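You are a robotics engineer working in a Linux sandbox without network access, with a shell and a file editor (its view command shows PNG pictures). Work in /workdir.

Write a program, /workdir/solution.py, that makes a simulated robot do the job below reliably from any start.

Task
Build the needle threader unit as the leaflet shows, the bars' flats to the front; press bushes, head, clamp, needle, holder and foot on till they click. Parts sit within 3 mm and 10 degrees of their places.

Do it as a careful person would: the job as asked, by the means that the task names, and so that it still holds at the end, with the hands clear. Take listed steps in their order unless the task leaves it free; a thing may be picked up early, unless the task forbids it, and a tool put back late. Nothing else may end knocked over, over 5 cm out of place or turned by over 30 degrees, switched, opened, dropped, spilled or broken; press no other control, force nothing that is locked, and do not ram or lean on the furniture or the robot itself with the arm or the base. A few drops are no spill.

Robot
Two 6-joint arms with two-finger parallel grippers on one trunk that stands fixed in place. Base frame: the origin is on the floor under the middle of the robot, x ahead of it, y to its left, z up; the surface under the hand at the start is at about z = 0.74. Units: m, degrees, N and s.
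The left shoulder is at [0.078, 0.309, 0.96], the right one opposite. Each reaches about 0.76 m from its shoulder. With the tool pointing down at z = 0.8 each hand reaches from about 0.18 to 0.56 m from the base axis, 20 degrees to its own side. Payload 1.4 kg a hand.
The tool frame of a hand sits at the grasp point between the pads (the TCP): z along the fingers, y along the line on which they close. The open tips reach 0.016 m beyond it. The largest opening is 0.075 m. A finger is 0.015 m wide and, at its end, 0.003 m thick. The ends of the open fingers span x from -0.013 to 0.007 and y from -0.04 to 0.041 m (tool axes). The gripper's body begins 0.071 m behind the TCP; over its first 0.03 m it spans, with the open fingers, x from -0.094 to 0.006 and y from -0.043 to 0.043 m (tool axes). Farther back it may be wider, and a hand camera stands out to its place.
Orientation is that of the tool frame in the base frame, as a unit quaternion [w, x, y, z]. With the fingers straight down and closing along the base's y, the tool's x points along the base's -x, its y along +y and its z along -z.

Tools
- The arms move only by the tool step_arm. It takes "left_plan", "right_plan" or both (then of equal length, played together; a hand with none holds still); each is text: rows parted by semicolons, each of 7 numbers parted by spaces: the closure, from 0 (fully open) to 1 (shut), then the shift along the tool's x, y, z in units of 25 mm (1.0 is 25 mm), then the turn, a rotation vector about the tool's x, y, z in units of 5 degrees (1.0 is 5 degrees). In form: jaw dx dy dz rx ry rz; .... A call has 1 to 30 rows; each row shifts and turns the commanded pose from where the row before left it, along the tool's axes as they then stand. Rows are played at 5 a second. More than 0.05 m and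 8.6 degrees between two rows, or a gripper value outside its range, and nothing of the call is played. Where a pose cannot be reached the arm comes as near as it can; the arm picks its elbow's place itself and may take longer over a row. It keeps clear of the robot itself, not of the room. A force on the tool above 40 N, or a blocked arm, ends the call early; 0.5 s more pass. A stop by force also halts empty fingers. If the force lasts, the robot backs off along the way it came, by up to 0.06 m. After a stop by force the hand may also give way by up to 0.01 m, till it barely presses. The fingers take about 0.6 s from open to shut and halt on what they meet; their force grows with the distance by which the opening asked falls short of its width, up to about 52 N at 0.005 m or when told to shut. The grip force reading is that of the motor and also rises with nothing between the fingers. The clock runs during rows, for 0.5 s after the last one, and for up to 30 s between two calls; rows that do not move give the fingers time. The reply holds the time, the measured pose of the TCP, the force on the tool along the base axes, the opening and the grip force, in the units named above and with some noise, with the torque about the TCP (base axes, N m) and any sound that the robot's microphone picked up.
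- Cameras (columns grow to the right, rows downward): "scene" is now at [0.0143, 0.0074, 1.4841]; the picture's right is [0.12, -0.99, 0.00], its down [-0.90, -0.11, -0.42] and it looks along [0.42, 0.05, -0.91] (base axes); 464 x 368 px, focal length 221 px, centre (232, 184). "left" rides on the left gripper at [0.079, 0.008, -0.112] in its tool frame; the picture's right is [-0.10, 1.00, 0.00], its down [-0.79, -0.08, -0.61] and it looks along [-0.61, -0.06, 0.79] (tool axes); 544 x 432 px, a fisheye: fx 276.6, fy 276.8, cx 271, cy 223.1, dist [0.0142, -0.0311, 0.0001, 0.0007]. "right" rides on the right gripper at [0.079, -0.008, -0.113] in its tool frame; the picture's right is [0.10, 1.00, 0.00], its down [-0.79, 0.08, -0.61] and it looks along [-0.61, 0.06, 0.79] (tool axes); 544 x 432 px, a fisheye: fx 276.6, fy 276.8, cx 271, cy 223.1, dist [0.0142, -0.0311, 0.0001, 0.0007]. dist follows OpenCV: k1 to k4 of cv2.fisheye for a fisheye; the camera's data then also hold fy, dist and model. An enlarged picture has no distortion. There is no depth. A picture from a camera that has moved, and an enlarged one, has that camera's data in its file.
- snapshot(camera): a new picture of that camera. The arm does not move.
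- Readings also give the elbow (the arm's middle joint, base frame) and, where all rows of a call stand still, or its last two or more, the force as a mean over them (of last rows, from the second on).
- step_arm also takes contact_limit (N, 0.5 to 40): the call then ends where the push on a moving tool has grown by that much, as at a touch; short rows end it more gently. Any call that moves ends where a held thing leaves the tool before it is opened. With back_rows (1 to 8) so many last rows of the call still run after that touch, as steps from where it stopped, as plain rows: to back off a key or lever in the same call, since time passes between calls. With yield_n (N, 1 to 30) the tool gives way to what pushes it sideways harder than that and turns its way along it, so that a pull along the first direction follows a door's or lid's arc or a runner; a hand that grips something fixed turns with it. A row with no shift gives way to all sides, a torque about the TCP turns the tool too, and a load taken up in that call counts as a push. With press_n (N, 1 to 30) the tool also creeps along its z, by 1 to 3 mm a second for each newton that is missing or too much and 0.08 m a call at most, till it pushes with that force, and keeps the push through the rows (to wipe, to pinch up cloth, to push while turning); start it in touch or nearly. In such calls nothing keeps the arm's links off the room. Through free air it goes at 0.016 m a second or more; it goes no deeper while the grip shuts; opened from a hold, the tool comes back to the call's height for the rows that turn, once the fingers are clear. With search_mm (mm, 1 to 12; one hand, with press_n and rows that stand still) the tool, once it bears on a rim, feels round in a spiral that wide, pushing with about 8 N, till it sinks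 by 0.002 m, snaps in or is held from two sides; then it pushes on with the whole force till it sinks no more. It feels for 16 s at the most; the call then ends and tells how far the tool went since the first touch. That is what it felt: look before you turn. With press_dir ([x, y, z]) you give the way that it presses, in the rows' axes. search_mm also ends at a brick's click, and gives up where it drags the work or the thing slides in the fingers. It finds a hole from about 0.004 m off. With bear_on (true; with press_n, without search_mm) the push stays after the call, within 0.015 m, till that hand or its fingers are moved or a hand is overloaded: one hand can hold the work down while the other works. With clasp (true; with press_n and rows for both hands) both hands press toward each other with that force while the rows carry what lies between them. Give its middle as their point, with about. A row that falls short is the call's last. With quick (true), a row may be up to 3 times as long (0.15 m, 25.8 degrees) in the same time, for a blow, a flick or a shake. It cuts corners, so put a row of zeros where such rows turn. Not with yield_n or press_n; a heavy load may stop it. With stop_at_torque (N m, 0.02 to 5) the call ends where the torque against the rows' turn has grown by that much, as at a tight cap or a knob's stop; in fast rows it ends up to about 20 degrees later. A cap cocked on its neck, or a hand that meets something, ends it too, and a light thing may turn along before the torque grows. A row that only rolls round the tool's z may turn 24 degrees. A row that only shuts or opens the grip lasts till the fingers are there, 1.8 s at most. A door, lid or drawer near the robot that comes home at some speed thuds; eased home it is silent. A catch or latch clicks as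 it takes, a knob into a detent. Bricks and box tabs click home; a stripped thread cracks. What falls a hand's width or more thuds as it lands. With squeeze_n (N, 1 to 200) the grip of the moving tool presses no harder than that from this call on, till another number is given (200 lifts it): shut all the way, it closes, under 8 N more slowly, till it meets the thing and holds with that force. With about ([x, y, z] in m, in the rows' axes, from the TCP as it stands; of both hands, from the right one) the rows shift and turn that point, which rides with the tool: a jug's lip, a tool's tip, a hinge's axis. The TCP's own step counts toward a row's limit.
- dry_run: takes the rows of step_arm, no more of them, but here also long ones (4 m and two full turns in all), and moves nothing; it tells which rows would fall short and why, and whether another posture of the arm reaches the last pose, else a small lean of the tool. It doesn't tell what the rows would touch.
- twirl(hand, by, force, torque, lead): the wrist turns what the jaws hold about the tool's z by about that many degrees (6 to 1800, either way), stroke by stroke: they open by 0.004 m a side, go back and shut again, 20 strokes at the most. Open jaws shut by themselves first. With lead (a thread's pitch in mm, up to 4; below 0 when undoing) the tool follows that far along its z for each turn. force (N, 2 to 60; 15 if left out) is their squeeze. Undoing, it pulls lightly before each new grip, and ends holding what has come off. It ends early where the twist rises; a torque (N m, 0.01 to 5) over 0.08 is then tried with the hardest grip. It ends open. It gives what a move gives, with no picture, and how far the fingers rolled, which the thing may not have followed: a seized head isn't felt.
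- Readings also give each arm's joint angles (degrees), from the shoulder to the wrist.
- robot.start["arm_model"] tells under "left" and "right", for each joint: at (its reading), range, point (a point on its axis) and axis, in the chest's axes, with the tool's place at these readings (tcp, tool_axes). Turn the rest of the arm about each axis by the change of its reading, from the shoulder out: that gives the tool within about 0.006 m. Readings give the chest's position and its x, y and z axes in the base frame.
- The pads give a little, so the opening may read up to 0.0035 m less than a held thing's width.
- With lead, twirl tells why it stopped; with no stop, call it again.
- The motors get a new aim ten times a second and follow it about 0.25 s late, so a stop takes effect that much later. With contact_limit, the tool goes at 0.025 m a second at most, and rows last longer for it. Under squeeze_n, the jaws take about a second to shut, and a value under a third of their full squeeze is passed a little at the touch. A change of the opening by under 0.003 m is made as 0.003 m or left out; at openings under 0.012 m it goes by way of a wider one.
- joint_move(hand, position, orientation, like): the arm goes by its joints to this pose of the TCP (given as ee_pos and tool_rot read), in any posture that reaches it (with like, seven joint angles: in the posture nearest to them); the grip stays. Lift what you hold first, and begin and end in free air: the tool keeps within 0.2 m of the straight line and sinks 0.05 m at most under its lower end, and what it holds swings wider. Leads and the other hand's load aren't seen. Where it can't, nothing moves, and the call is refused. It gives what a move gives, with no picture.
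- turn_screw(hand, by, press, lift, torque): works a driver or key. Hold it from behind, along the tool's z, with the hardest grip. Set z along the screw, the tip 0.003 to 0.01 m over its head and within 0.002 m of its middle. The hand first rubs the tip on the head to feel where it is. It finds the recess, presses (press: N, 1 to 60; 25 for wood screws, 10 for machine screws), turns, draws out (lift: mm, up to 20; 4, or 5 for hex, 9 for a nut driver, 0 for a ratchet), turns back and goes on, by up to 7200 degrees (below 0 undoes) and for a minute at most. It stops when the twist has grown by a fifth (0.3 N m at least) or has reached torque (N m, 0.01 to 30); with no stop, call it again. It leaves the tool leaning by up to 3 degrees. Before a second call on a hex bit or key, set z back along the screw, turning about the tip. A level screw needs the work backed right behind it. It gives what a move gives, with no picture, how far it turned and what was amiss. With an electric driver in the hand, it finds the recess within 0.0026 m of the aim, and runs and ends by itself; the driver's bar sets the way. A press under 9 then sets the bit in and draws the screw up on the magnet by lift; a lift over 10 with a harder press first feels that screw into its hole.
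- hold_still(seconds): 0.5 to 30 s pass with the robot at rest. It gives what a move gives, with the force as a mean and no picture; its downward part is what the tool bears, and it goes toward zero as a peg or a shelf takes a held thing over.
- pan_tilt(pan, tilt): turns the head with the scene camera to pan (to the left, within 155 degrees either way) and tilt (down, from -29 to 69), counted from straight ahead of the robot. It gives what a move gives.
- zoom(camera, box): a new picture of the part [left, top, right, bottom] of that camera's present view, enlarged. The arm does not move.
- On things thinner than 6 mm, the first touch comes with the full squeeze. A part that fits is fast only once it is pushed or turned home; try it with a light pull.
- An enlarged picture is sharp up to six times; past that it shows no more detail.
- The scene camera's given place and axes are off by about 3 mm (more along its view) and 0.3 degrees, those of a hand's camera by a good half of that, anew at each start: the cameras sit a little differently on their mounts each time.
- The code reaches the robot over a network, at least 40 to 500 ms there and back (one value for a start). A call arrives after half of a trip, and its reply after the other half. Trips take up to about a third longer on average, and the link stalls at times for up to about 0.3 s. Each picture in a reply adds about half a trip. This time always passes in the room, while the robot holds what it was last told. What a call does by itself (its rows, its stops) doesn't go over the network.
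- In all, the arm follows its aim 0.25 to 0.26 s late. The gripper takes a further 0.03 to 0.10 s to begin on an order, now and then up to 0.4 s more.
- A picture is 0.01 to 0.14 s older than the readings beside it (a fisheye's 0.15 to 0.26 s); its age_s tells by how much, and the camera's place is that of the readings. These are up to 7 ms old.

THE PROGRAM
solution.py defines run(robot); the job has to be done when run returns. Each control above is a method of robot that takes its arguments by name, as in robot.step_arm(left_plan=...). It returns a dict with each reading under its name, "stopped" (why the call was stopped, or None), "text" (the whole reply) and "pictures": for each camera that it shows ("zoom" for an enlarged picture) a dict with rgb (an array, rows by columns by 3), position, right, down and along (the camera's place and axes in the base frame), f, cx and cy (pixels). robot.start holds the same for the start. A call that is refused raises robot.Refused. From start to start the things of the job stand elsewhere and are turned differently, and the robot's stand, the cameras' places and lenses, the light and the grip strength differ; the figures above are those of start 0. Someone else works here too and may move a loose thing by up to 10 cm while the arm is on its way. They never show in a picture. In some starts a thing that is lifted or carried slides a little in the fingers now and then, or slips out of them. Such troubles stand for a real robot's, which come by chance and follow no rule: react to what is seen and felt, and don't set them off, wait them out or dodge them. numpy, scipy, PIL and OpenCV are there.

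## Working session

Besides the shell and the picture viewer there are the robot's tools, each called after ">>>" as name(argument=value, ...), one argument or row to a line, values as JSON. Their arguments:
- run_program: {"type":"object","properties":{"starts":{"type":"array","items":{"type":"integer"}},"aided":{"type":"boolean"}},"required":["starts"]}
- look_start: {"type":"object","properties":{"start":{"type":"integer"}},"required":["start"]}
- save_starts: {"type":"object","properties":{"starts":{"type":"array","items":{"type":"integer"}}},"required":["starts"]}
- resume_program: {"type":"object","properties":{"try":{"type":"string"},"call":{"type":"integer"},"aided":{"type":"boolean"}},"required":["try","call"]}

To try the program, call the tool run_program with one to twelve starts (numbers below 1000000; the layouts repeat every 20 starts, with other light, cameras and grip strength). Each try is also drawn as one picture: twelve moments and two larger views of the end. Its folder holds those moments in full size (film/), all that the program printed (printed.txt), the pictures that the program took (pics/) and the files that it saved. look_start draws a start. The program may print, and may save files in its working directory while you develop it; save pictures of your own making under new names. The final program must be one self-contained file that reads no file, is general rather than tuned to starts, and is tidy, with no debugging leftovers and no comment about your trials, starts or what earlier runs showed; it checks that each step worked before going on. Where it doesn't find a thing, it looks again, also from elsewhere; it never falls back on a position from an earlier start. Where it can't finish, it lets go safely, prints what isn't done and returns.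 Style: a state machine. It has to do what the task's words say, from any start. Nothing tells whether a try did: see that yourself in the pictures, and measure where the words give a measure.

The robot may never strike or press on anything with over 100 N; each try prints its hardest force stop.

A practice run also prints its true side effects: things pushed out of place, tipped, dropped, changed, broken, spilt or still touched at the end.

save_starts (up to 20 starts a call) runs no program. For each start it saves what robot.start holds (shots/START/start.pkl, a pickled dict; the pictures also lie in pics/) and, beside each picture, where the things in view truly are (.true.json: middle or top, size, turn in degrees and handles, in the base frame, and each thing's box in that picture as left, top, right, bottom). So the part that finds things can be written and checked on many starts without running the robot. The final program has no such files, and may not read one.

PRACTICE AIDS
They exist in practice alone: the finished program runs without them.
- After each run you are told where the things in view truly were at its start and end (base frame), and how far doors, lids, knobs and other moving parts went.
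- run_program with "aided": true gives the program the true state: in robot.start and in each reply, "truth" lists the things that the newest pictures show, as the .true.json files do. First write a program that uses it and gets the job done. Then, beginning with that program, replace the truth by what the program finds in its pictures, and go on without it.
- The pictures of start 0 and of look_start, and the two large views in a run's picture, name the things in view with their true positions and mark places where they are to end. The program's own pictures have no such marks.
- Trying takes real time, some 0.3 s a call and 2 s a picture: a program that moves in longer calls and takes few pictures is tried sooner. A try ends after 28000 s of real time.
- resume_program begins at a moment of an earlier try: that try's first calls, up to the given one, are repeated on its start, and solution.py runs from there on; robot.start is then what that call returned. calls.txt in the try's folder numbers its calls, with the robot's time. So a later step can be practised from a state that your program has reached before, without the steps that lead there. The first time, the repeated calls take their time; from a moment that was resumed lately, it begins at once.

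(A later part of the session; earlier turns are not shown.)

```bash
cd /workdir; cat src/s1*.py src/s2*.py
```

```text
import re
from itertools import islice, product

import numpy as np
import cv2
from scipy.linalg import block_diag
from scipy.spatial import ConvexHull
from scipy.spatial.transform import Rotation

DEG = np.pi / 180
UP = np.array([0.0, 0.0, 1.0])


# ---------------------------------------------------------------- poses (mm, radians)

def pose(place=(0, 0, 0), axes=None):
    result = np.eye(4)
    result[:3, 3] = place
    if axes is not None:
        result[:3, :3] = axes
    return result


def turn(vector):
    return cv2.Rodrigues(np.array(vector, float))[0]


def inverse(T):
    return pose(-T[:3, :3].T @ T[:3, 3], T[:3, :3].T)


def carry(T, points):
    return np.asarray(points, float) @ T[:3, :3].T + T[:3, 3]


def stepped(T, step):
    """T shifted by step[:3] and turned by step[3:], both in its own axes."""
    return T @ pose(step[:3], turn(step[3:]))


def step_between(A, B):
    D = inverse(A) @ B
    return np.r_[D[:3, 3], Rotation.from_matrix(D[:3, :3]).as_rotvec()]


def raised(T, height):
    return pose(UP * height) @ T


def unit(v):
    return v / np.maximum(np.linalg.norm(v, axis=-1, keepdims=True), 1e-9)


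def spread(shift, degrees):
    """Covariance of a pose from the standard deviations of its shift and its turn."""
    return np.diag(np.r_[np.ones(3) * shift, np.ones(3) * degrees * DEG] ** 2)


# ---------------------------------------------------------------- arm kinematics (side: +1 left, -1 right)

JOINT_RANGE = np.array([[-148, 173], [-88, 118], [38, 175], [-88, 88], [2, 178], [-118, 118]]) * DEG
UPPER_ARM, FOREARM, FOREARM_BEND = 264.0, np.hypot(245, 60), np.arctan2(60, 245)


def about(axis, angle):
    return turn(np.eye(3)[axis] * angle)


def tool_axes(yaw, lean):
    """Fingers down, then leaning forward by lean, then swung about the vertical by yaw (degrees)."""
    return about(2, yaw * DEG) @ about(1, np.pi - lean * DEG)


def joint_frames(side, q):
    """The point and the axis of each joint, and the tool's pose."""
    swing = about(2, q[0])
    out, across = swing[:, 0], swing[:, 1]
    elbow_angle, wrist_angle = q[1] + q[2] - FOREARM_BEND, q[1] + q[2] + q[3] - np.pi / 2
    base = np.array([60.0, 300 * side, 960])
    shoulder = base + 20 * out
    elbow = shoulder + UPPER_ARM * (np.sin(q[1]) * out + np.cos(q[1]) * UP)
    wrist = elbow + FOREARM * (np.sin(elbow_angle) * out + np.cos(elbow_angle) * UP)
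    link = swing @ about(1, wrist_angle)
    centre = wrist + 74 * link[:, 0]
    axes = link @ about(2, np.pi / 2 - q[4]) @ about(0, q[5]) @ about(1, np.pi / 2)
    return (np.array([base, shoulder, elbow, wrist, centre, centre]), np.array([UP, across, across, across, -link[:, 2], axes[:, 2]]),
            pose(centre + axes @ [44, 0, 166.3], axes))


def forward(side, q):
    return joint_frames(side, q)[2]


def jacobian(side, q):
    """Shift and turn of the tool, in base axes, for each joint's turn."""
    points, axes, tool = joint_frames(side, q)
    return np.r_[np.cross(axes, tool[:3, 3] - points).T, axes.T]


def joints(side, T):
    """The joint angles for a tool pose, or None where the arm is too short."""
    centre = carry(T, [-44, 0, -166.3]) - [60, 300 * side, 960]
    swing = np.arctan2(centre[1], centre[0])
    M = about(2, -swing) @ T[:3, :3] @ about(1, -np.pi / 2)
    wrist_angle = np.arctan2(-M[2, 0], M[0, 0])
    out, up = np.hypot(*centre[:2]) - 20 - 74 * np.cos(wrist_angle), centre[2] + 74 * np.sin(wrist_angle)
    cosine = (out ** 2 + up ** 2 - UPPER_ARM ** 2 - FOREARM ** 2) / (2 * UPPER_ARM * FOREARM)
    if abs(cosine) > 1:
        return None
    bend = np.arccos(cosine)
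    shoulder = np.arctan2(out, up) - np.arctan2(FOREARM * np.sin(bend), UPPER_ARM + FOREARM * cosine)
    elbow = bend + FOREARM_BEND
    return np.array([swing, shoulder, elbow, wrist_angle - shoulder - elbow + np.pi / 2, np.arccos(M[1, 0]), np.arctan2(-M[1, 2], M[1, 1])])


def joint_margin(q):
    """How far, in degrees, the joints stay from their stops; q may be None for a pose beyond reach."""
    return -99.0 if q is None else min((q - JOINT_RANGE[:, 0]).min(), (JOINT_RANGE[:, 1] - q).min()) / DEG


# ---------------------------------------------------------------- shapes

class Solid:
    """A convex body lofted through rings of points: its bounding planes and its edges.

    An edge is a row of two ends, the normals of its two faces, how far it lies under the
    surface, and a wire radius. A hollow one is the mouth of a hole and hides nothing.
    """

    def __init__(self, rings, hollow=False):
        rings = np.array(rings, float)
        after = np.roll(rings, -1, axis=1)
        sides = unit(np.cross(after[1:] - rings[:-1], rings[1:] - after[:-1]))
        self.centre = rings.mean((0, 1))
        if np.sum(sides * (rings[:-1] - self.centre)) * (-1 if hollow else 1) < 0:
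            sides = -sides
        axis = rings[-1].mean(0) - rings[0].mean(0)
        caps = [unit(np.cross(r - r.mean(0), a - r.mean(0)).sum(0)) for r, a in zip(rings[[0, -1]], after[[0, -1]])]
        caps = [np.tile(c * np.sign(c @ axis) * s, (rings.shape[1], 1)) for c, s in zip(caps, (-1, 1))]
        faces = np.concatenate([[caps[0]], sides, [caps[1]]])
        sunk = (rings[-1, 0, 2] - rings[..., 2:]) * hollow
        edges = np.concatenate([rings, after, faces[:-1], faces[1:], sunk, 0 * sunk], axis=2)
        if hollow:
            self.edges, self.planes = edges[1:].reshape(-1, 14), None
        else:
            upright = np.concatenate([rings[:-1], rings[1:], np.roll(sides, 1, axis=1), sides, sunk[1:], sunk[1:]], axis=2)
            self.edges = np.concatenate([edges, upright]).reshape(-1, 14)
            normals = np.concatenate([sides.reshape(-1, 3), caps[0][:1], caps[1][:1]])
            self.planes = np.c_[normals, (rings.reshape(-1, 3) @ normals.T).max(0)]
        self.points = rings.reshape(-1, 3)


class Wire:
    """A round wire along a path; only its outline shows."""

    def __init__(self, path, thickness):
        count = len(path) - 1
        self.points, self.planes = path, None
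        self.edges = np.concatenate([np.c_[path[:-1], path[1:], np.zeros((count, 7)), np.full(count, side * thickness / 2)]
                                     for side in (-1, 1)])


def circle(x, y, diameter, sides=24, flat=None):
    """A polygon; with flat, its front is cut off at that distance from the middle."""
    angles = np.arange(sides) * 2 * np.pi / sides
    if flat is not None:
        angles = np.linspace(-1, 1, sides) * np.arccos(-2 * flat / diameter)
    return np.c_[x + diameter / 2 * np.cos(angles), y + diameter / 2 * np.sin(angles)]


def oblong(x0, x1, y0, y1, radius):
    corners = (x1 - radius, y1 - radius), (x0 + radius, y1 - radius), (x0 + radius, y0 + radius), (x1 - radius, y0 + radius)
    count = 5 if radius > 1.2 else 2
    return np.concatenate([np.array(c) + radius * np.c_[np.cos(a), np.sin(a)] for k, c in enumerate(corners)
                           for a in [(k + np.linspace(0, 1, count)) * np.pi / 2]])


def ring_at(outline, z, inset=0.0):
    along = unit(np.roll(outline, -1, axis=0) - outline)
    inward = np.c_[-along[:, 1], along[:, 0]]
    before = np.roll(inward, 1, axis=0)
    outline = outline + inset * (inward + before) / (1 + np.sum(inward * before, axis=1, keepdims=True))
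    return np.c_[outline, np.full(len(outline), z)]


def prism(outline, z0, z1, under=0.0, over=0.0):
    """An upright prism with bevels of those widths under and over it."""
    foot = [ring_at(outline, z0, under), ring_at(outline, z0 + under)] if under else [ring_at(outline, z0)]
    head = [ring_at(outline, z1 - over), ring_at(outline, z1, over)] if over else [ring_at(outline, z1)]
    return Solid(foot + head)


def rod(x, y, diameter, z0, z1, under=0.0, over=0.0, sides=24, flat=None):
    return prism(circle(x, y, diameter, sides, flat), z0, z1, under, over)


def box(x0, x1, y0, y1, z0, z1, radius=0.1, under=0.0, over=0.0):
    return prism(oblong(x0, x1, y0, y1, radius), z0, z1, under, over)


def hole(x, y, diameter, z, bevel, sides=24, flat=None):
    outline = circle(x, y, diameter, sides, flat)
    return Solid([ring_at(outline, z - bevel - 1), ring_at(outline, z - bevel), ring_at(outline, z, -bevel)], hollow=True)


def pin(x, z, diameter, y0, y1):
    """A rod that lies along y."""
    outline = circle(x, z, diameter)
    return Solid([ring_at(outline, y)[:, [0, 2, 1]] for y in (y0, y1)])


def beam(x0, y0, z0, x1, y1, z1, width, height):
    """A bar of oblong section between two points."""
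    ends = np.array([[x0, y0, z0], [x1, y1, z1]], float)
    side = unit(np.cross(UP, ends[1] - ends[0]))
    top = unit(np.cross(ends[1] - ends[0], side))
    return Solid([[end + a * width / 2 * side + b * height / 2 * top for a, b in ((1, 1), (-1, 1), (-1, -1), (1, -1))] for end in ends])


def coil(diameter, thickness, z0, z1, turns, phase):
    t = np.linspace(0, 1, 24 * round(abs(turns)))
    angles = 2 * np.pi * (turns * t + phase)
    return Wire(np.c_[diameter / 2 * np.cos(angles), diameter / 2 * np.sin(angles), z0 + (z1 - z0) * t], thickness)


class Shape:
    """Solids that move as one, with their edges cut into short pieces."""

    def __init__(self, *solids):
        self.solids = solids
        self.blocking = [s for s in solids if s.planes is not None]
        self.points = np.concatenate([s.points for s in solids])
        self.bounds = self.points.min(0), self.points.max(0)
        edges = np.concatenate([s.edges for s in solids])
        counts = np.ceil(np.linalg.norm(edges[:, 3:6] - edges[:, :3], axis=1) / 5).astype(int)
        self.source = np.repeat(np.arange(len(edges)), counts)
        self.share = 1 / counts[self.source]
        self.begin = (np.arange(len(self.source)) - np.repeat(np.cumsum(counts) - counts, counts)) * self.share
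        self.edges = edges[self.source]
        span = self.edges[:, 3:6] - self.edges[:, :3]
        self.edges[:, :3] += span * self.begin[:, None]
        self.edges[:, 3:6] = span * self.share[:, None]
        self.crease = np.sum(self.edges[:, 6:9] * self.edges[:, 9:12], axis=1) < np.cos(35 * DEG)
        self.low = np.array([s.points.min(0) for s in self.blocking]).reshape(-1, 3)
        self.high = np.array([s.points.max(0) for s in self.blocking]).reshape(-1, 3)
        self.dots = self.edges[np.unique(np.round(self.edges[:, :3] / 1.2), axis=0, return_index=True)[1], :3]

    def reaches(self, T, place, distance):
        """Whether the shape's bounds, at pose T, come that near to the place."""
        local = carry(inverse(T), place)
        return np.linalg.norm(local - np.clip(local, *self.bounds)) < distance

    def distance(self, points, limit):
        """About how far the nearest of the points is from the solids, up to the limit."""
        points = points[np.all((points > self.bounds[0] - limit) & (points < self.bounds[1] + limit), axis=1)]
        near = np.all((points > self.low[:, None] - limit) & (points < self.high[:, None] + limit), axis=2)
        return min([limit] + [(points[which] @ solid.planes[:, :3].T - solid.planes[:, 3]).max(1).min()
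                              for solid, which in zip(self.blocking, near) if which.any()])

    def gap(self, other, T, limit):
        """The room, up to the limit, between this shape and another one whose pose in these axes is T."""
        middle = carry(T, (other.bounds[0] + other.bounds[1]) / 2)
        half = np.abs(T[:3, :3]) @ (other.bounds[1] - other.bounds[0]) / 2 + limit
        if np.any((middle - half > self.bounds[1]) | (middle + half < self.bounds[0])):
            return limit
        return min(self.distance(carry(T, other.dots), limit), other.distance(carry(inverse(T), self.dots), limit))

    def hides(self, points, eye):
        """Which of the points this shape hides from the eye (all in its own axes)."""
        hidden = np.zeros(len(points), bool)
        rays = eye - points
        slopes = 1 / np.where(np.abs(rays) < 1e-9, 1e-9, rays)
        a, b = (self.low[:, None] - points) * slopes, (self.high[:, None] - points) * slopes
        near = np.maximum(np.minimum(a, b).max(2), 0) < np.minimum(np.maximum(a, b).min(2), 1)
        for solid, which in zip(self.blocking, near):
            which = np.flatnonzero(which & ~hidden)
            if len(which):
                rate = rays[which] @ solid.planes[:, :3].T
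                reach = (solid.planes[:, 3] - 0.06 - points[which] @ solid.planes[:, :3].T) / np.where(rate == 0, 1e-9, rate)
                hidden[which] = np.where(rate < 0, reach, 0).max(1) < np.where(rate >= 0, reach, 1).min(1)
        return hidden


class Body:
    """Something with a pose in its parent's axes: a part, a hand, a finger, a camera."""

    def __init__(self, name, local, parent=None, shape=None, weight=1.0):
        self.name, self.local, self.parent, self.shape, self.weight = name, local, parent, shape, weight
        self.cov = None

    def world(self):
        return self.local if self.parent is None else self.parent.world() @ self.local

    def rides_on(self, other):
        return self is other or (self.parent is not None and self.parent.rides_on(other))

    def attach(self, parent, cov):
        self.local, self.parent, self.cov = inverse(parent.world()) @ self.world(), parent, cov
```

```bash
cd /workdir; cat src/s3*.py src/s4*.py
```

```text
# ---------------------------------------------------------------- the kit (mm; x to the rear, y to the left, z up)

TABLE, MAT, BASE = -13.0, 0.2, 14.0     # the levels of the table, the board's mat and the frame's base
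BOARD_HEIGHT = 753.0


def make_shapes():
    return dict(
        mat=Shape(box(-170, 120, -305, 305, -3, 0.2)),
        room=Shape(box(-500, 500, -900, 900, -40, TABLE), box(-175, 125, -310, 310, TABLE, -1), beam(215, -40, 20, 335, -40, 280, 560, 30)),
        frame=Shape(box(-55, 55, -75, 75, 0.2, 14, 6, 0, 1),
                    box(-21, 34, -32, 42, 14.2, 26, 4, 0, 0.5), box(-21, 34, -32, 42, 26, 35, 4, 0, 0.5),
                    box(31, 42, -32, 42, 14.2, 96, 1, 0, 0.8), box(12, 31, 36, 42, 35, 86.5, 0.5),
                    box(-21, 40, -32, 42, 86.5, 96, 4, 0, 0.8), rod(-8, 32, 4, 96, 130, 0, 0.8),
                    hole(-2, -12, 11.8, 96, 1, 12), hole(17, -12, 11.8, 96, 1, 12), hole(-8, 16, 5.5, 96, 1, 12),
                    hole(-2, -12, 7.75, 35, 1.1, 12, 2.7), hole(17, -12, 7.75, 35, 1.1, 12, 2.7), hole(-8, 16, 5.5, 35, 1, 12, 1.95),
                    rod(24, 12, 6.8, 96, 96.7), rod(24, 34, 6.8, 96, 96.7)),
        stands=Shape(rod(0, -135, 11, 0.2, 8.2), rod(0, -200, 13, 0.2, 8.2), rod(0, -265, 11, 0.2, 8.2), rod(70, 200, 10.5, 0.2, 8.2), rod(0, 225, 9, 0.2, 8.2),
                     rod(-60, -135, 11, 0.2, 8.2), rod(-60, -200, 13, 0.2, 8.2), rod(-60, -265, 13, 0.2, 8.2), rod(-60, 135, 9.2, 0.2, 8.2),
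                     rod(0, 135, 9.2, 0.2, 8.2), rod(0, 151, 9, 0.2, 8.2), box(-4, 4, 161, 169, 0.2, 8.2), box(-64, -56, 143, 149, 0.2, 9),
                     box(57, 83, 122, 148, 0.2, 24.2, 3, 0, 0.9), box(57, 83, -148, -122, 0.2, 24.2, 3, 0, 0.9), box(57, 83, -213, -187, 0.2, 24.2, 3, 0, 0.9),
                     box(-129, -111, -144, -126, 0.2, 8.2, 3, 0, 0.8),
                     box(-133, -107, 122, 148, 0.2, 12.2, 3, 0, 0.8), hole(-120, 135, 12.5, 12.2, 0.9, 12),
                     box(-133, -107, 172, 198, 0.2, 12.2, 3, 0, 0.8), hole(-120, 185, 12.5, 12.2, 0.9, 12)),
        bush=Shape(rod(0, 0, 11.1, 0, 9, 0.6), rod(0, 0, 16, 9, 17, 0.4, 0.4), hole(0, 0, 7.35, 17, 1.25)),
        shaft=Shape(rod(0, 0, 4.8, 0, 109, 0.5, 0.3, 12, 1.6), rod(0, 0, 3.5, 109, 117.6, 0, 0.5, 12, 1.1)),
        needle_bar=Shape(rod(0, 0, 7, 0, 122, 0.6, 0.4, 12, 2.4), rod(0, 0, 5.2, 122, 130.5, 0, 0.6, 12, 1.7)),
        presser_bar=Shape(rod(0, 0, 7, 0, 156, 0.6, 0.4, 12, 2.4), rod(0, 0, 5.2, 156, 164.5, 0, 0.6, 12, 1.7)),
        oil_ring=Shape(rod(0, 0, 14, 0, 7, 0.6, 0.7), hole(0, 0, 7.5, 7, 0.8)),
        presser_collar=Shape(rod(0, 0, 14, 0, 8, 0.4, 0.4), hole(0, 0, 7.4, 8, 0.8)),
        stop_collar=Shape(rod(0, 0, 11, 0, 8, 0.4, 0.4), hole(0, 0, 5.2, 8, 0.8)),
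        presser_spring=Shape(coil(11.3, 1.2, 0.6, 33.4, 9.5, 0.5)),
        return_spring=Shape(coil(8.85, 0.9, 0.5, 21.5, 7.5, 0.5)),
        lever=Shape(box(-6.3, 6.3, -6.5, 21.5, 0, 8, 6, 0.4, 0.5), box(-6, 6, 20.5, 36, 0, 9.8, 1.3, 1, 1), hole(0, 0, 5.55, 8, 0.6, 12), hole(0, 16, 5, 8, 0.6, 12)),
        head=Shape(rod(0, 0, 8.8, 0, 11.9, 0.3, 0.3), box(-3.4, 2.9, 3.6, 15, 0.9, 12, 0.8, 0.7, 0.7), box(-1.3, 1.4, -13.2, -4, 1.4, 8.2),
                   beam(-0.6, -12, 4.6, 12.8, -19.8, 4.6, 2.6, 6.4), box(7.5, 13.4, -22.4, -17.7, 8, 11.8), box(-4.4, -2.6, -12.3, -7.1, 5, 10.8)),
        clamp=Shape(box(-5, 5, -6.5, 6.5, 0, 9, 1.3, 0.3, 0.3), box(-5, 5, -6.5, 6.5, 9, 17.9, 1.3, 0, 0.3), hole(0, 0, 2.4, 17.9, 1.6, 8),
                    pin(0, 12.9, 4, -13.4, -6.5), pin(0, 12.9, 7.1, -18.5, -13.4)),
        needle=Shape(rod(0, 0, 2, 0, 12.7, 0.2, 0.3), rod(0, 0, 1, 12.7, 37.7, 0, 0.4)),
        holder=Shape(box(-6, 6, -6, 6, 0, 9, 1, 0.4, 0), box(-12.9, 5.9, -6, 6, 9, 14, 0.7, 0.4, 0.5), rod(-7.5, 0, 6, 14, 19.5, 0, 0.6, 12, 2),
                     box(5.8, 9.5, -2, 2, 4, 13, 0.5, 0.4, 0.4)),
        foot=Shape(box(-5.5, 5.5, -5.9, 5.9, 0, 7, 1), box(-6.7, 10.7, -7.8, 7.8, 7, 8.7), box(-15.9, -6.6, 2.5, 7.8, 7, 8.7), box(-15.9, -6.6, -7.8, -2.5, 7, 8.7),
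                   beam(-15.5, 5.15, 8, -21.1, 5.15, 4.8, 5.2, 2), beam(-15.5, -5.15, 8, -21.1, -5.15, 4.8, 5.2, 2)),
    )


class Part(Body):
    """A part of the unit and how it is handled.

    home and seat: where its origin, the foot of its axis, is on the board and in the frame
    onto: what carries it; entry: the height of its origin when the two first meet
    grip: where the fingers' lowest corner goes; width: what they then hold
    yaws: the directions from which it may be gripped, or None for a round part
    lift: the rise that frees it from its stand; press: the push (N) that sends it home with a click, if any
    """

    def __init__(self, name, home, seat, onto, entry, grip, width, yaws=None, lift=18, press=0):
        super().__init__(name, np.eye(4))
        self.home, self.seat, self.onto, self.gate = home, pose(seat), onto, entry - seat[2]
        self.grip, self.width, self.yaws, self.lift, self.press = np.array(grip, float), width, yaws, lift, press
        spring = 'spring' in name
        self.faint = spring or name == 'needle'     # hard to make out in a picture
        self.weight = self.idle_weight = 0.15 if self.faint or name == 'lever' else 1      # how much it counts as a landmark
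        self.roll = 7 if name == 'head' else 0      # how far, in degrees, closing fingers may turn it
        self.proof = 0.12 if spring else 0.25       # the share of its edges that must show
        self.squeeze = 20 if spring or name == 'oil ring' else 200
        self.known, self.done, self.failures = False, False, []

    def put(self, parent, local):
        """Takes the part to be on its stand, where its place is well known, or, with no parent, to lie loose."""
        self.parent, self.local, self.known = parent, local, True
        self.cov = spread([0.15, 0.15, 0.05], 0.5) if parent else lying_spread(local, 3, 8)


def make_parts():
    """The parts in the leaflet's order."""
    bar, square, across = range(-32, 33, 8), (0,), (-90, 90)
    return [
        Part('rear bush', None, (17, -12, 87), 'frame', 96, (0, 0, 11.2), 16, press=27),
        Part('front bush', None, (-2, -12, 87), 'frame', 96, (0, 0, 11.2), 16, press=27),
        Part('presser bar', (70, -200, 0.2), (17, -12, 26), 'frame', 104, (0, 0, 90), 7, bar, lift=34),
        Part('needle bar', (70, -135, 0.2), (-2, -12, 26), 'frame', 104, (0, 0, 86), 7, bar, lift=34),
        Part('shaft', (70, 135, 0.2), (-8, 16, 26), 'frame', 96, (0, 0, 92), 4.8, bar, lift=34),
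        Part('presser spring', (0, -200, 8.2), (17, -12, 104), 'presser bar', 190.5, (0, 0, 16), 12.5, lift=30),
        Part('return spring', (70, 200, 8.2), (-8, 16, 96), 'shaft', 143.5, (0, 0, 8), 9.8, lift=25),
        Part('oil ring', (0, -135, 8.2), (-2, -12, 104), 'needle bar', 156.5, (0, 0, 1.3), 14),
        Part('lever', (0, 135, 8.2), (-8, 16, 118), 'shaft', 143.5, (0, 14.75, -1), 42.5, square),
        Part('presser collar', (0, -265, 8.2), (17, -12, 138), 'presser bar', 190.5, (0, 0, 1.3), 14),
        Part('stop collar', (0, 225, 8.2), (-8, 16, 126), 'shaft', 143.5, (0, 0, 1.6), 11),
        Part('head', (-60, 135, 8.2), (-8, 16, 135), 'shaft', 143.5, (0, 1.8, 2), 8.8, across, press=23),
        Part('clamp', (-60, -135, 8.2), (-2, -12, 148), 'needle bar', 156.5, (0, -6, 6), 25, square, press=23),
        Part('needle', (-120, -135, 0.2), (-2, -12, 158.3), 'clamp', 166, (0, 0, 10.4), 2, (*square, *across), press=17),
        Part('holder', (-60, -200, 8.2), (17, -12, 182), 'presser bar', 190.5, (0, 0, 2), 12, square, press=23),
        Part('foot', (-60, -265, 8.2), (9.5, -12, 196), 'holder', 201.5, (0, 0, 1.6), 15.6, square, press=23),
    ]


# ---------------------------------------------------------------- pictures and edge fitting

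def camera_pose(picture):
    axes = np.column_stack([picture['right'], picture['down'], picture['along']])
    return pose(np.array(picture['position']) * 1000, Rotation.from_matrix(axes).as_matrix())


class View:
    """One picture, tied to the body of the camera that took it."""

    BINS = 12

    def __init__(self, picture, camera, offset=None):
        self.camera, self.offset = camera, np.eye(4) if offset is None else offset
        self.rgb = np.asarray(picture['rgb'])
        self.image = self.rgb.astype(np.float32)
        self.size = np.array(self.rgb.shape[1::-1])
        self.focal = np.array([picture['f'], picture.get('fy', picture['f'])])
        self.centre = np.array([picture['cx'], picture['cy']])
        self.dist = picture.get('dist')
        self.spacing = 3.0 if self.focal[0] < 400 else 6.0
        self.maps = {}

    def world(self):
        return self.camera.world() @ self.offset

    def project(self, points):
        local = carry(inverse(self.world()), points)
        if self.dist is None:
            return self.centre + self.focal * local[..., :2] / np.maximum(local[..., 2:], 1e-3)
        off_axis = np.linalg.norm(local[..., :2], axis=-1, keepdims=True) + 1e-9
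        angle = np.minimum(np.arctan2(off_axis, local[..., 2:]), 1.35)
        bent = angle * np.polyval(np.r_[self.dist[::-1], 1], angle ** 2)
        return self.centre + self.focal * local[..., :2] * bent / off_axis

    def rays(self, pixels):
        plane = (np.asarray(pixels, float) - self.centre) / self.focal
        if self.dist is not None:
            plane = cv2.fisheye.undistortPoints(plane.reshape(-1, 1, 2), np.eye(3), np.array(self.dist)).reshape(plane.shape)
        return unit(np.concatenate([plane, np.ones_like(plane[..., :1])], axis=-1)) @ self.world()[:3, :3].T

    def on_level(self, pixels, height):
        eye, rays = self.world()[:3, 3], self.rays(pixels)
        return eye + rays * (height - eye[2]) / np.minimum(rays[..., 2:], -1e-3)

    def contains(self, pixels, margin=4):
        inside = np.all((pixels > margin) & (pixels < self.size - margin), axis=-1)
        if self.dist is not None:
            inside &= np.linalg.norm((pixels - self.centre) / self.focal, axis=-1) < 1.0
        return inside

    def takes_in(self, body):
        """Whether some of the body may be in the picture."""
        points = carry(body.world(), body.shape.dots[::5])
        return np.any(self.contains(self.project(points), -60) & ((points - self.world()[:3, 3]) @ self.world()[:3, 2] > 0))

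    def box_round(self, places, width, shape=1.0):
        """A box for an enlargement: at least so wide, round the places, and shape times as high as wide."""
        pixels = np.clip(self.project(np.reshape(places, (-1, 3))), 0, self.size)
        size = min(max(width, np.ptp(pixels, axis=0).max() + 0.6 * width), self.size.min()) * np.array([1, shape])
        corner = np.clip((pixels.min(0) + pixels.max(0) - size) / 2, 0, self.size - size).astype(int)
        return [int(v) for v in (*corner, *(corner + size))]

    def cover(self, bodies, rim=0):
        """A mask of the pixels that the bodies cover, widened by a rim."""
        mask = np.zeros(self.rgb.shape[:2], np.uint8)
        for body in bodies:
            for solid in body.shape.solids:
                cv2.fillConvexPoly(mask, cv2.convexHull(self.project(carry(body.world(), solid.points)).clip(-3000, 3000).astype(np.int32)), 1)
        return cv2.dilate(mask, np.ones((rim + 1, rim + 1)))

    def outline(self, body):
        """Evenly spaced points on those edges of the body that face the camera."""
        shape, T = body.shape, body.world()
        eye = carry(inverse(T), self.world()[:3, 3])
        start, span = shape.edges[:, :3], shape.edges[:, 3:6]
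        sight = eye - start
        first, second = (np.einsum('ij,ij->i', sight, shape.edges[:, k:k + 3]) > 0 for k in (6, 9))
        which = np.flatnonzero((first != second) | (first & shape.crease) | (shape.edges[:, 13] != 0))
        ends = self.project(carry(T, np.stack([start[which], start[which] + span[which]])))
        lengths = np.linalg.norm(ends[1] - ends[0], axis=1) * self.contains(ends, -30).all(0)
        total = np.cumsum(lengths)
        marks = np.arange(self.spacing / 2, lengths.sum(), self.spacing)
        index = np.searchsorted(total, marks)
        fraction, which = 1 - (total[index] - marks) / lengths[index], which[index]
        points = start[which] + span[which] * fraction[:, None]
        points += unit(np.cross(span[which], sight[which])) * shape.edges[which, 13:]
        rim = first[which] != second[which]
        return dict(points=carry(T, points), along=unit(span[which]) @ T[:3, :3].T, sunk=shape.edges[which, 12],
                    weight=body.weight * np.where(rim, 1.0, 0.6), piece=which, fraction=fraction)

    def samples(self, bodies, obstacles):
        """The visible edge points of the bodies; 'owner' tells whose each is."""
        parts = [self.outline(body) for body in bodies]
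        found = {key: np.concatenate([p[key] for p in parts]) for key in parts[0]}
        found['owner'] = np.repeat(np.arange(len(bodies)), [len(p['sunk']) for p in parts])
        keep = self.contains(self.project(found['points']))
        origins = found['points'] + found['sunk'][:, None] * UP
        for other in obstacles:
            back = inverse(other.world())
            keep[keep] = ~other.shape.hides(carry(back, origins[keep]), carry(back, self.world()[:3, 3]))
        return {key: value[keep] for key, value in found.items()}

    def linearise(self, points, along, riders, free):
        """Pixels of the points, their edge normals, and how the pixels follow steps of the free bodies."""
        pixels = self.project(points)
        rate = np.stack([self.project(points + 0.01 * e) - pixels for e in np.eye(3)], axis=2) / 0.01
        tangent = unit(np.einsum('nij,nj->ni', rate, along))
        columns = []
        for body, rides in zip(free, riders):
            T = body.world()
            sign = rides.astype(float) - self.camera.rides_on(body)
            spin = np.cross((points - T[:3, 3])[:, None], rate)
            columns.append(np.concatenate([rate @ T[:3, :3], spin @ T[:3, :3]], axis=2) * sign[:, None, None])
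        return pixels, np.c_[-tangent[:, 1], tangent[:, 0]], np.concatenate(columns or [rate[..., :0]], axis=2)

    def edges_across(self, pixels, normals, reach):
        """Offsets and strengths (0 to 1) of the picture's edges along the normals through the pixels."""
        offsets = np.arange(-reach - 2, reach + 3, dtype=np.float32)
        tangents = np.c_[normals[:, 1], -normals[:, 0]]
        lines = []
        for side in np.array([-0.4, 0, 0.4]) * self.spacing:
            grid = ((pixels + side * tangents - 0.5)[:, None] + normals[:, None] * offsets[:, None]).astype(np.float32)
            lines.append(cv2.remap(self.image, grid, None, cv2.INTER_CUBIC, borderMode=cv2.BORDER_REPLICATE))
        mean = sum(lines) / 3
        across = np.linalg.norm(mean[:, 2:] - mean[:, :-2], axis=2) / 2
        lengthwise = np.linalg.norm(lines[2] - lines[0], axis=2)[:, 2:-2] / (0.8 * self.spacing)
        before, middle, after = across[:, :-2], across[:, 1:-1], across[:, 2:]
        peak = (middle > before) & (middle >= after)
        shift = 0.5 * (before - after) / np.minimum(before - 2 * middle + after, -1e-6)
        clear = np.maximum(middle - 1.5 * lengthwise, 0) ** 2 * 121 / (mean[:, 2:-2].mean(2).clip(0) + 12)
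        return offsets[2:-2] + np.clip(shift, -0.5, 0.5), peak * clear / (clear + 60)

    @staticmethod
    def bins(normals):
        return np.round(np.arctan2(normals[:, 1], normals[:, 0]) / np.pi * View.BINS).astype(int) % View.BINS

    def closeness(self, width):
        """For each direction, a map of how near an edge of that direction is, less what chance gives."""
        if 'edges' not in self.maps:
            dx, dy = (cv2.Scharr(22 * np.sqrt(self.image + 12), cv2.CV_32F, *order) / 32 for order in ((1, 0), (0, 1)))
            strongest = np.argmax(dx * dx + dy * dy, axis=2)[..., None]
            dx, dy = (np.take_along_axis(d, strongest, 2)[..., 0] for d in (dx, dy))
            found = cv2.Canny((dx * 16).astype(np.int16), (dy * 16).astype(np.int16), 60, 100, L2gradient=True) > 0
            angle = np.arctan2(dy, dx) / np.pi * self.BINS
            self.maps['edges'] = [cv2.distanceTransform((~(found & (np.abs((angle - k + self.BINS / 2) % self.BINS - self.BINS / 2) < 1)))
                                                        .astype(np.uint8), cv2.DIST_L2, 3).clip(0, 999).astype(np.float16) for k in range(self.BINS)]
        if self.maps.get('width') != width:
            near = (np.maximum(1 - d.astype(np.float32) / float(2 * width), 0) for d in self.maps['edges'])
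            window = (int(10 * width) | 1,) * 2
            self.maps.update(width=width, closeness=np.array([(n - 0.7 * cv2.blur(n, window)).astype(np.float16) for n in near]))
        return self.maps['closeness']


class Fit:
    """Moves the free bodies, within their covariances, till the model's edges lie on the pictures' edges."""

    def __init__(self, views, bodies, obstacles, free):
        self.views, self.bodies, self.obstacles, self.free = views, bodies, obstacles, free
        self.priors = [body.local for body in free]
        self.resample()

    def resample(self):
        self.sets = []
        for view in self.views:
            found = view.samples(self.bodies, self.obstacles)
            frames = np.array([inverse(body.world()) for body in self.bodies])[found['owner']]
            found['points'] = np.einsum('nij,nj->ni', frames[:, :3, :3], found['points']) + frames[:, :3, 3]
            found['along'] = np.einsum('nij,nj->ni', frames[:, :3, :3], found['along'])
            found['weight'] /= np.sqrt(1 + np.bincount(found['owner'])[found['owner']] / 60)
            if len(found['owner']):
                self.sets.append((view, found))

    def linearise(self, view, found):
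        frames = np.array([body.world() for body in self.bodies])[found['owner']]
        points = np.einsum('nij,nj->ni', frames[:, :3, :3], found['points']) + frames[:, :3, 3]
        along = np.einsum('nij,nj->ni', frames[:, :3, :3], found['along'])
        riders = [np.array([body.rides_on(f) for body in self.bodies])[found['owner']] for f in self.free]
        return view.linearise(points, along, riders, self.free)

    def prior(self):
        """The free bodies' offsets from their priors, and the inverse of their joint covariance."""
        information = np.zeros((6 * len(self.free),) * 2)
        for k, body in enumerate(self.free):
            information[6 * k:6 * k + 6, 6 * k:6 * k + 6] = np.linalg.inv(body.cov)
        return np.concatenate([step_between(p, body.local) for p, body in zip(self.priors, self.free)]), information

    def move(self, step):
        for k, body in enumerate(self.free):
            body.local = stepped(body.local, step[6 * k:6 * k + 6])

    def solve(self, loose=()):
        """Searches as widely as the covariances call for, then refines; the loose bodies are freed for that last part."""
        cov = block_diag(*(body.cov for body in self.free))
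        blur = max([0] + [np.sqrt(np.percentile(np.einsum('nij,jk,nik->n', rates, cov, rates), 80))
                          for rates in (self.linearise(view, found)[2] for view, found in self.sets)])
        if blur > 2:
            self.search([width for width in (24, 12, 6) if width < 0.9 * blur] + [3])
        self.free, self.priors = self.free + list(loose), self.priors + [body.local for body in loose]
        self.refine([4, 3, 2, 1.5, 1, 1] if loose else [3, 2, 1.5, 1, 1])

    def search(self, widths, count=1500):
        """A coarse-to-fine random search of the whole prior, for poses that are many pixels off."""
        random = np.random.default_rng(0)
        offset, information = self.prior()
        terms, stiffness = [], 0
        for view, found in self.sets:
            pixels, normals, rates = self.linearise(view, found)
            pick = random.permutation(len(pixels))[:400]
            bins = View.bins(normals[pick])
            terms.append((view, pixels[pick].astype(np.float32), rates[pick].astype(np.float32), bins, found['weight'][pick]))
            across = np.einsum('ni,nij->nj', normals, rates)
            stiffness = stiffness + across.T @ across / len(across) / len(self.sets)
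        if not terms:
            return
        steps = random.multivariate_normal(-offset, np.linalg.inv(information), 2 * count)
        for width in np.repeat(widths, 2):
            score = -0.25 * np.einsum('ni,ij,nj->n', steps + offset, information, steps + offset)
            for view, pixels, rates, bins, weight in terms:
                u, v = (np.clip(pixels[:, k] + steps.astype(np.float32) @ rates[:, k].T, 0, view.size[k] - 1).astype(int) for k in (0, 1))
                score += view.closeness(width)[bins, v, u] @ weight * 100 / (weight.sum() + 30)
            best = steps[np.argsort(-score)[:count // 25]]
            jitter = np.linalg.inv(4 * information + 8 * stiffness / width ** 2)
            steps = np.r_[best, np.repeat(best, 24, axis=0) + random.multivariate_normal(0 * offset, jitter, 24 * len(best))]
        self.move(steps[0])
        self.resample()

    def refine(self, widths):
        """Gauss-Newton with soft matches that narrow from width to width."""
        for width in widths:
            offset, information = self.prior()
            terms = []
            for view, found in self.sets:
                pixels, normals, rates = self.linearise(view, found)
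                terms.append((np.einsum('ni,nij->nj', normals, rates), found['weight'],
                              *view.edges_across(pixels, normals, int(3 * width + 1))))
            step, total = 0 * offset, information
            for _ in range(4):
                total, pull = information.copy(), -information @ offset
                for rates, weight, places, strengths in terms:
                    match = strengths * np.exp(-0.5 * ((places - (rates @ step)[:, None]) / width) ** 2)
                    match *= (weight / (match.sum(1) + 0.15) / max(width, 1.0) ** 2)[:, None]
                    total += (rates.T * match.sum(1)) @ rates
                    pull += rates.T @ (match * places).sum(1)
                step = np.linalg.solve(total, pull)
            self.move(step)
        self.cov = np.linalg.inv(total)

    def support(self, bodies, step=None):
        """The share of those bodies' visible edges that the pictures show, beyond chance, and their number.

        With a step of the free bodies, only the edges count that it would shift.
        """
        hits, chance, count = 0.0, 0.0, 0
        for view, found in self.sets:
            pixels, normals, rates = self.linearise(view, found)
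            mine = np.array([body in bodies for body in self.bodies])[found['owner']]
            if step is not None:
                mine &= np.abs(np.einsum('ij,ij->i', normals, rates @ step)) > 2
            if mine.any():
                places, strengths = view.edges_across(pixels[mine], normals[mine], 12)
                hits += np.minimum((strengths * (np.abs(places) < 1.25)).sum(1), 1).sum()
                chance += strengths.sum() / 10
                count += mine.sum()
        return (hits - chance) / max(count - chance, 1), count
```

```bash
cd /workdir; cat src/s5*.py
```

```text
# ---------------------------------------------------------------- the hands

OPENING = 75.0
STIFFNESS = np.array([80, 80, 80, 10, 10, 10]) * 1000.0         # N mm per radian
LAG = np.array([[0.48, 1.45, 0.85, 1.15, 1.25, 0.8], [0.48, 1.85, 1.35, 1.2, 1.25, 0.9]]) * DEG    # how far a sliding joint trails its aim, each way
TUG = np.array([[0.7, 1.8, 1.55, 1.75, 1.5, 1.15], [0.7, 2.3, 1.7, 1.8, 1.5, 1.1]]) * DEG        # the tug of one row that just breaks it loose
SCATTER = np.array([0.08, 0.13, 0.13, 0.14, 0.1, 0.08]) * DEG     # how much the step that follows a tug varies
BACKLASH = np.array([0.1, 0, 0, 0, 0.06, 0.03]) * DEG
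FLEX = 0.04                                                      # the share of a motor's pull that shows in its reading alone
FINGER_SECTIONS = ((15.5, -3.6, 6.2, 0, 3), (4.4, -15, 6.3, 0, 4.9), (-11.7, -32, 6.3, 0.4, 7.7), (-52, -75, 7, 2.7, 23.8), (-68, -88, 7, 2.7, 24))


def drag(q):
    """How the joints' friction compares with the usual: the shoulder's grows with its load."""
    return 1 + np.eye(6)[1] * 0.75 * (np.sin(q[1]) - 0.45)


def finger_shape(sign):
    rings = [[(x, sign * y, z) for x, y in ((back, inner), (front, inner), (front, outer), (back, outer))]
             for z, back, front, inner, outer in FINGER_SECTIONS]
    return Shape(Solid(rings[:3]), Solid(rings[2:]))


def palm_shape(side):
    """The gripper's body, the wrist and the camera on its stalk."""
    return Shape(box(-96, 8, -46, 46, -105, -69), box(-83, 0, -39, 39, -215, -105),
                 box(62, 96, 7 * side - 16, 7 * side + 16, -134, -100), beam(-10, 7 * side, -170, 79, 7 * side, -122, 20, 20))


class ArmErrors:
    """A Kalman filter for how the hand's true pose differs from the one that the motors report.

    Its state: joint offsets, joint sag, a twist of the tool, a shift of the base, and a
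    remainder that fades as the hand moves on.
    """

    REMAINDER = spread(1.2, 0.3)

    def __init__(self, side):
        self.side, self.state, self.last = side, np.zeros(30), None
        self.cov = block_diag(np.eye(6) * (1.5 * DEG) ** 2, np.eye(6) * (0.7 * DEG) ** 2, spread(6, 3), spread(4, 0.3), self.REMAINDER)

    def fade(self, T):
        step = np.full(6, np.inf) if self.last is None else step_between(self.last, T)
        return np.exp(-np.linalg.norm(step[:3]) / 400 - np.linalg.norm(step[3:]) / 1.5)

    def true_pose(self, q):
        offsets, sag, twist, base, remainder = self.state.reshape(5, 6)
        bent = forward(self.side, q + offsets + sag * jacobian(self.side, q)[2] / 400)
        return stepped(stepped(np.eye(4), base) @ bent, twist + remainder * self.fade(forward(self.side, q)))

    def joints_for(self, T):
        """The readings at which the hand truly has this pose, or None beyond its reach."""
        read = T
        for _ in range(3):
            q = joints(self.side, read)
            if q is None:
                return None
            read = read @ inverse(self.true_pose(q)) @ T
        return joints(self.side, read)

    def doubt(self):
        """Allows for a knock: the board may have slid, or the arm have shifted in its play."""
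        self.cov[18:, 18:] += block_diag(spread([8, 8, 0.5], [0.05, 0.05, 1]), spread(3, 0.7))

    def predict(self, q):
        """Carries the filter to these readings; gives the covariance of the hand's pose."""
        T, J = forward(self.side, q), jacobian(self.side, q)
        fade, self.last = self.fade(T), T
        scale = np.r_[np.ones(24), np.full(6, fade)]
        self.state, self.cov = self.state * scale, self.cov * np.outer(scale, scale)
        back = block_diag(T[:3, :3].T, T[:3, :3].T)
        play = back @ J * (0.6 * BACKLASH + 0.025 * DEG)
        self.cov[24:, 24:] += (1 - fade ** 2) * self.REMAINDER + spread(0.15, 0.05) + play @ play.T
        base = np.block([[np.eye(3), np.cross(np.eye(3), T[:3, 3]).T], [np.zeros((3, 3)), np.eye(3)]])
        self.rates = np.c_[back @ J, back @ J * J[2] / 400, np.eye(6), back @ base, np.eye(6)]
        return self.rates @ self.cov @ self.rates.T

    def correct(self, q, seen, cov):
        """Takes in the pose and covariance that a fit made of the predicted ones."""
        before = self.rates @ self.cov @ self.rates.T
        gain = self.cov @ self.rates.T @ np.linalg.inv(before)
        for _ in range(3):
            self.state = self.state + gain @ step_between(self.true_pose(q), seen)
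        self.cov = self.cov - gain @ (before - cov) @ gain.T


class Interrupted(Exception):
    """A call to the robot ended before its last row."""


class Hand:
    """One arm, steered in joint angles, with its gripper and camera."""

    def __init__(self, robot, name):
        self.robot, self.name, self.side = robot, name, 1 if name == 'left' else -1
        self.errors = ArmErrors(self.side)
        self.tool = Body(name, np.eye(4), None, palm_shape(self.side))
        self.fingers = [Body('finger', np.eye(4), self.tool, finger_shape(sign)) for sign in (1, -1)]
        self.screens = self.fingers + [Body('palm', np.eye(4), self.tool, Shape(box(-100, 12, -52, 52, -105, -66)))]
        self.rest = joints(self.side, pose((250, 520 * self.side, 1000), tool_axes(45 * self.side, 10)))
        self.lag, self.tug = LAG.copy(), TUG.copy()
        self.closure, self.aim = 0.0, None
        self.clicks = 0     # push fits heard going home, less those heard coming out
        self.take(robot.start)
        self.mount = inverse(forward(self.side, self.q)) @ camera_pose(robot.start['pictures'][name])
        self.camera = Body('camera', self.mount, self.tool)
        self.lens = View(robot.start['pictures'][name], self.camera)

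    # readings

    def take(self, reply):
        """Takes in a reply; the joint angles are coarse, so the tool's position refines them."""
        self.posture = reply[self.name + '_joint angles']
        mirror = np.array([1, 0, 0, 0, 1, 1]) * (self.side > 0)
        angles = (np.delete(self.posture, 2) * (1 - 2 * mirror) + 180 * mirror * np.eye(6)[4]) * DEG
        J, miss = jacobian(self.side, angles)[:3], np.array(reply[self.name + '_ee_pos']) * 1000 - forward(self.side, angles)[:3, 3]
        self.locate(angles + J.T @ np.linalg.solve(J @ J.T + np.eye(3) * 150 ** 2, miss))
        self.gap = reply[self.name + '_finger_gap'] * 1000
        sounds = ''.join(re.findall('heard:.*', reply.get('text', '')))
        self.clicks += len(re.findall('click|snap', sounds)) - sounds.count('pop')
        self.force = np.array(reply.get(self.name + '_mean force', reply[self.name + '_force']))
        self.fingers[0].local, self.fingers[1].local = pose((0, self.gap / 2, 0)), pose((0, -self.gap / 2, 0))

    def locate(self, reading):
        """Takes in the angles that the motors report; with no aim known, the aim is taken to be there."""
        self.aim = reading if self.aim is None else self.aim
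        pull = self.aim - reading
        self.q = reading - FLEX * pull - BACKLASH * np.clip(pull / (0.35 * LAG[0]), -1, 1)
        self.tool.local = self.errors.true_pose(self.q)
        self.misread = inverse(self.tool.local) @ forward(self.side, reading)

    def margin(self, T):
        """How far, in degrees, the joints stay from their stops when the hand has this pose."""
        return joint_margin(joints(self.side, T @ self.misread))

    def view(self, box=None):
        """A new picture, whole or enlarged."""
        if box is None:
            picture = self.robot.snapshot(camera=self.name)['pictures'][self.name]
        else:
            picture = self.robot.zoom(camera=self.name, box=box)['pictures']['zoom']
        self.locate(joints(self.side, camera_pose(picture) @ inverse(self.mount)))
        return View(picture, self.camera)

    def calibrate(self):
        """Finds how the camera sits on its mount from the outlines of the fingers."""
        self.camera.cov = spread([1.5, 1.5, 3], 0.17)
        for gap in (45, 14):
            self.open_to(gap)
            self.wait(0.5)
            fit = Fit([self.view([172, 160, 372, 360])], self.fingers, self.fingers, [self.camera])
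            fit.solve()
            self.camera.cov = fit.cov + spread(0.1, 0.01)

    # calls

    def play(self, aims, **options):
        """Sends one row for each of the joint aims."""
        rows = []
        for aim in aims:
            aim = np.clip(aim, JOINT_RANGE[:, 0] + DEG, JOINT_RANGE[:, 1] - DEG)
            step = step_between(forward(self.side, self.aim), forward(self.side, aim))
            count = int(max(np.linalg.norm(step[:3]) / 40, np.linalg.norm(step[3:]) / (6.5 * DEG))) + 1
            poses = [forward(self.side, q) for q in np.linspace(self.aim, aim, count + 1)]
            rows += [step_between(*pair) / np.repeat([25, 5 * DEG], 3) for pair in zip(poses, poses[1:])]
            self.aim = aim
        astray = False
        for first in range(0, len(rows), 30):
            plan = '; '.join(' '.join(f'{value:.5f}' for value in (self.closure, *row)) for row in rows[first:first + 30])
            reply = self.robot.step_arm(**{self.name + '_plan': plan}, **options)
            self.aim = None if reply['stopped'] else self.aim
            self.take(reply)
            if reply['stopped']:
                self.wait(0.5)
                self.jump(self.q)
                raise Interrupted(reply['stopped'])
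            astray |= 'out of reach' in reply['text']
        if astray:
            self.jump(self.q)

    def wait(self, seconds):
        self.take(self.robot.hold_still(seconds=seconds))

    def jump(self, q):
        """Goes to these joint angles by the robot's own path, which also settles where its aim is."""
        T = forward(self.side, q)
        x, y, z, w = Rotation.from_matrix(T[:3, :3]).as_quat()
        reply = self.robot.joint_move(hand=self.name, position=list(T[:3, 3] / 1000), orientation=[w, x, y, z], like=list(self.posture))
        self.aim = q
        self.take(reply)

    def open_to(self, gap):
        self.closure = float(np.clip(1 - gap / OPENING, 0, 1))
        self.play([self.aim] * 3)

    def grip(self, force):
        self.closure = 1.0
        self.play([self.aim] * 7, squeeze_n=force)

    # motions

    def lead(self, change, q):
        """How far ahead the joints must aim to make this change."""
        return np.where(change > 0, *self.lag) * drag(q) * np.clip(change / (0.3 * DEG), -1, 1)

    def leg(self, start, end, pace):
        """Aims that ease the joints from start to end, at about pace mm a row."""
        step = step_between(forward(self.side, start), forward(self.side, end))
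        count = int(max(np.linalg.norm(step[:3]), 250 * np.abs(end - start).max()) / pace) + 2
        shares = np.linspace(0, 1, count + 1)
        lead = self.lead(end - start, end)
        return [start + 0.8 * self.lead(end - start, start)] + [start + lead + (end - start) * (s + s * s * (3 - 2 * s)) / 2 for s in shares[1:]] + [end + lead]

    def learn(self, change, end):
        """Corrects the lags by how far short of its end a free motion stopped."""
        for row, sign in enumerate((1, -1)):
            self.lag[row] = np.clip(self.lag[row] + 0.45 * sign * (end - self.q) * (sign * change > 0.4 * DEG), 0.4 * LAG[row], 1.8 * LAG[row])

    def travel(self, path, pace=20):
        """Follows the path and comes to rest at its end."""
        starts = [self.q] + path[:-1]
        aims = [aim for start, end in zip(starts, path) for aim in self.leg(start, end, pace)]
        self.play(aims + [aims[-1], path[-1] + 0.3 * (aims[-1] - path[-1])])
        self.learn(path[-1] - starts[-1], path[-1])

    def slide(self, goal, pace=5, free=True):
        """Goes to the goal in a straight line."""
        start = self.tool.local
        step = step_between(start, goal)
        count = int(max(np.linalg.norm(step[:3]), 200 * np.linalg.norm(step[3:])) / pace) + 2
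        path = [self.errors.joints_for(stepped(start, step * share)) for share in np.linspace(0, 1, count + 1)]
        if any(q is None for q in path):
            raise Interrupted('out of reach')
        leads = self.lead(np.diff(path, axis=0) * count, path[-1])
        aims = [path[0] + 0.8 * leads[0], *(path[1:] + leads)]
        self.play(aims + [aims[-1], aims[-1], path[-1] + 0.3 * leads[-1]])
        if free:
            if np.linalg.norm((goal - self.tool.local)[:3, 3]) > 15:
                raise Interrupted('the hand has stopped short')
            self.learn(path[-1] - path[0], path[-1])

    def miss(self, goal, point):
        """What the hand lacks of the goal at a point (tool axes), and how each joint moves it there."""
        T, J = self.tool.local, jacobian(self.side, self.q)
        J[:3] += np.cross(J[3:].T, T[:3, :3] @ point).T
        return np.r_[carry(goal, point) - carry(T, point), T[:3, :3] @ step_between(T, goal)[3:]], J

    def jerk(self, change):
        """The offsets of the aims, for one row, that shift the joints by this little."""
        return np.sign(change) * np.where(change > 0, *self.tug) * drag(self.q) + change / 0.85

    def nudge(self, change):
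        """Shifts the joints a little by a short tug, and learns from the outcome how hard to tug."""
        base, balance = self.q, np.subtract(*(self.lag - LAG)) / 2
        self.play([base + balance + self.jerk(change)] + [base + balance + change] * 2)
        if np.abs(self.q - base - change).max() > 2.5 * DEG:
            return self.jump(self.q)
        short = (change - self.q + base) * np.sign(change)
        more = np.where(short > 0.75 * np.abs(change), 0.3 * DEG + 0.5 * short, 0.6 * short)
        self.tug = np.clip(self.tug + np.array([change > 0, change < 0]) * more, 0.5 * TUG, 2.6 * TUG)

    def settle(self, goal, point, slack, twist=2.5):
        """Nudges a point of the hand to where the goal has it; gives how far it was off, counted in slacks.

        The columns of slack span the error that may stay; twist is the turn about the vertical that may stay, in degrees.
        """
        scale = block_diag(np.linalg.inv(slack), np.diag(1 / (np.array([1.4, 1.4, twist]) * DEG)))
        first = np.linalg.norm(scale @ self.miss(goal, point)[0])
        for attempt in range(14):
            wanted, rates = (scale @ term for term in self.miss(goal, point))
            choices = []
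            for subset in range(1, 64):
                used = rates * (subset >> np.arange(6) & 1)
                change = np.linalg.lstsq(used, wanted, rcond=None)[0]
                noise = np.linalg.norm(used, axis=0) * (SCATTER + 0.1 * np.abs(change))
                choices.append((np.sum((used @ change - wanted) ** 2) + 0.5 * noise @ noise, change * (np.abs(change) > 0.05 * DEG)))
            left, change = min(choices, key=lambda choice: choice[0])
            if wanted @ wanted < max(1 + attempt / 10, left + 0.2) or not change.any():
                break
            self.nudge(change * min(0.9, 1.5 * DEG / np.abs(change).max()))
        return first

    def wiggle(self, radius):
        """Stirs the fingertips round a small square with the wrist, while the aims' push goes on."""
        base = self.aim
        steps = [self.jerk(np.eye(6)[joint] * sign * radius / lever) for sign in (1, -1, 0.3) for joint, lever in ((3, 240), (4, 180))]
        self.play([aim for step in steps for aim in (base + step, base)] + [base])

    def pushing(self, point, force):
        """The offsets of the joints' aims that make a point of the hand push straight down."""
        return -force * self.miss(self.tool.local, point)[1][2] / STIFFNESS
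```

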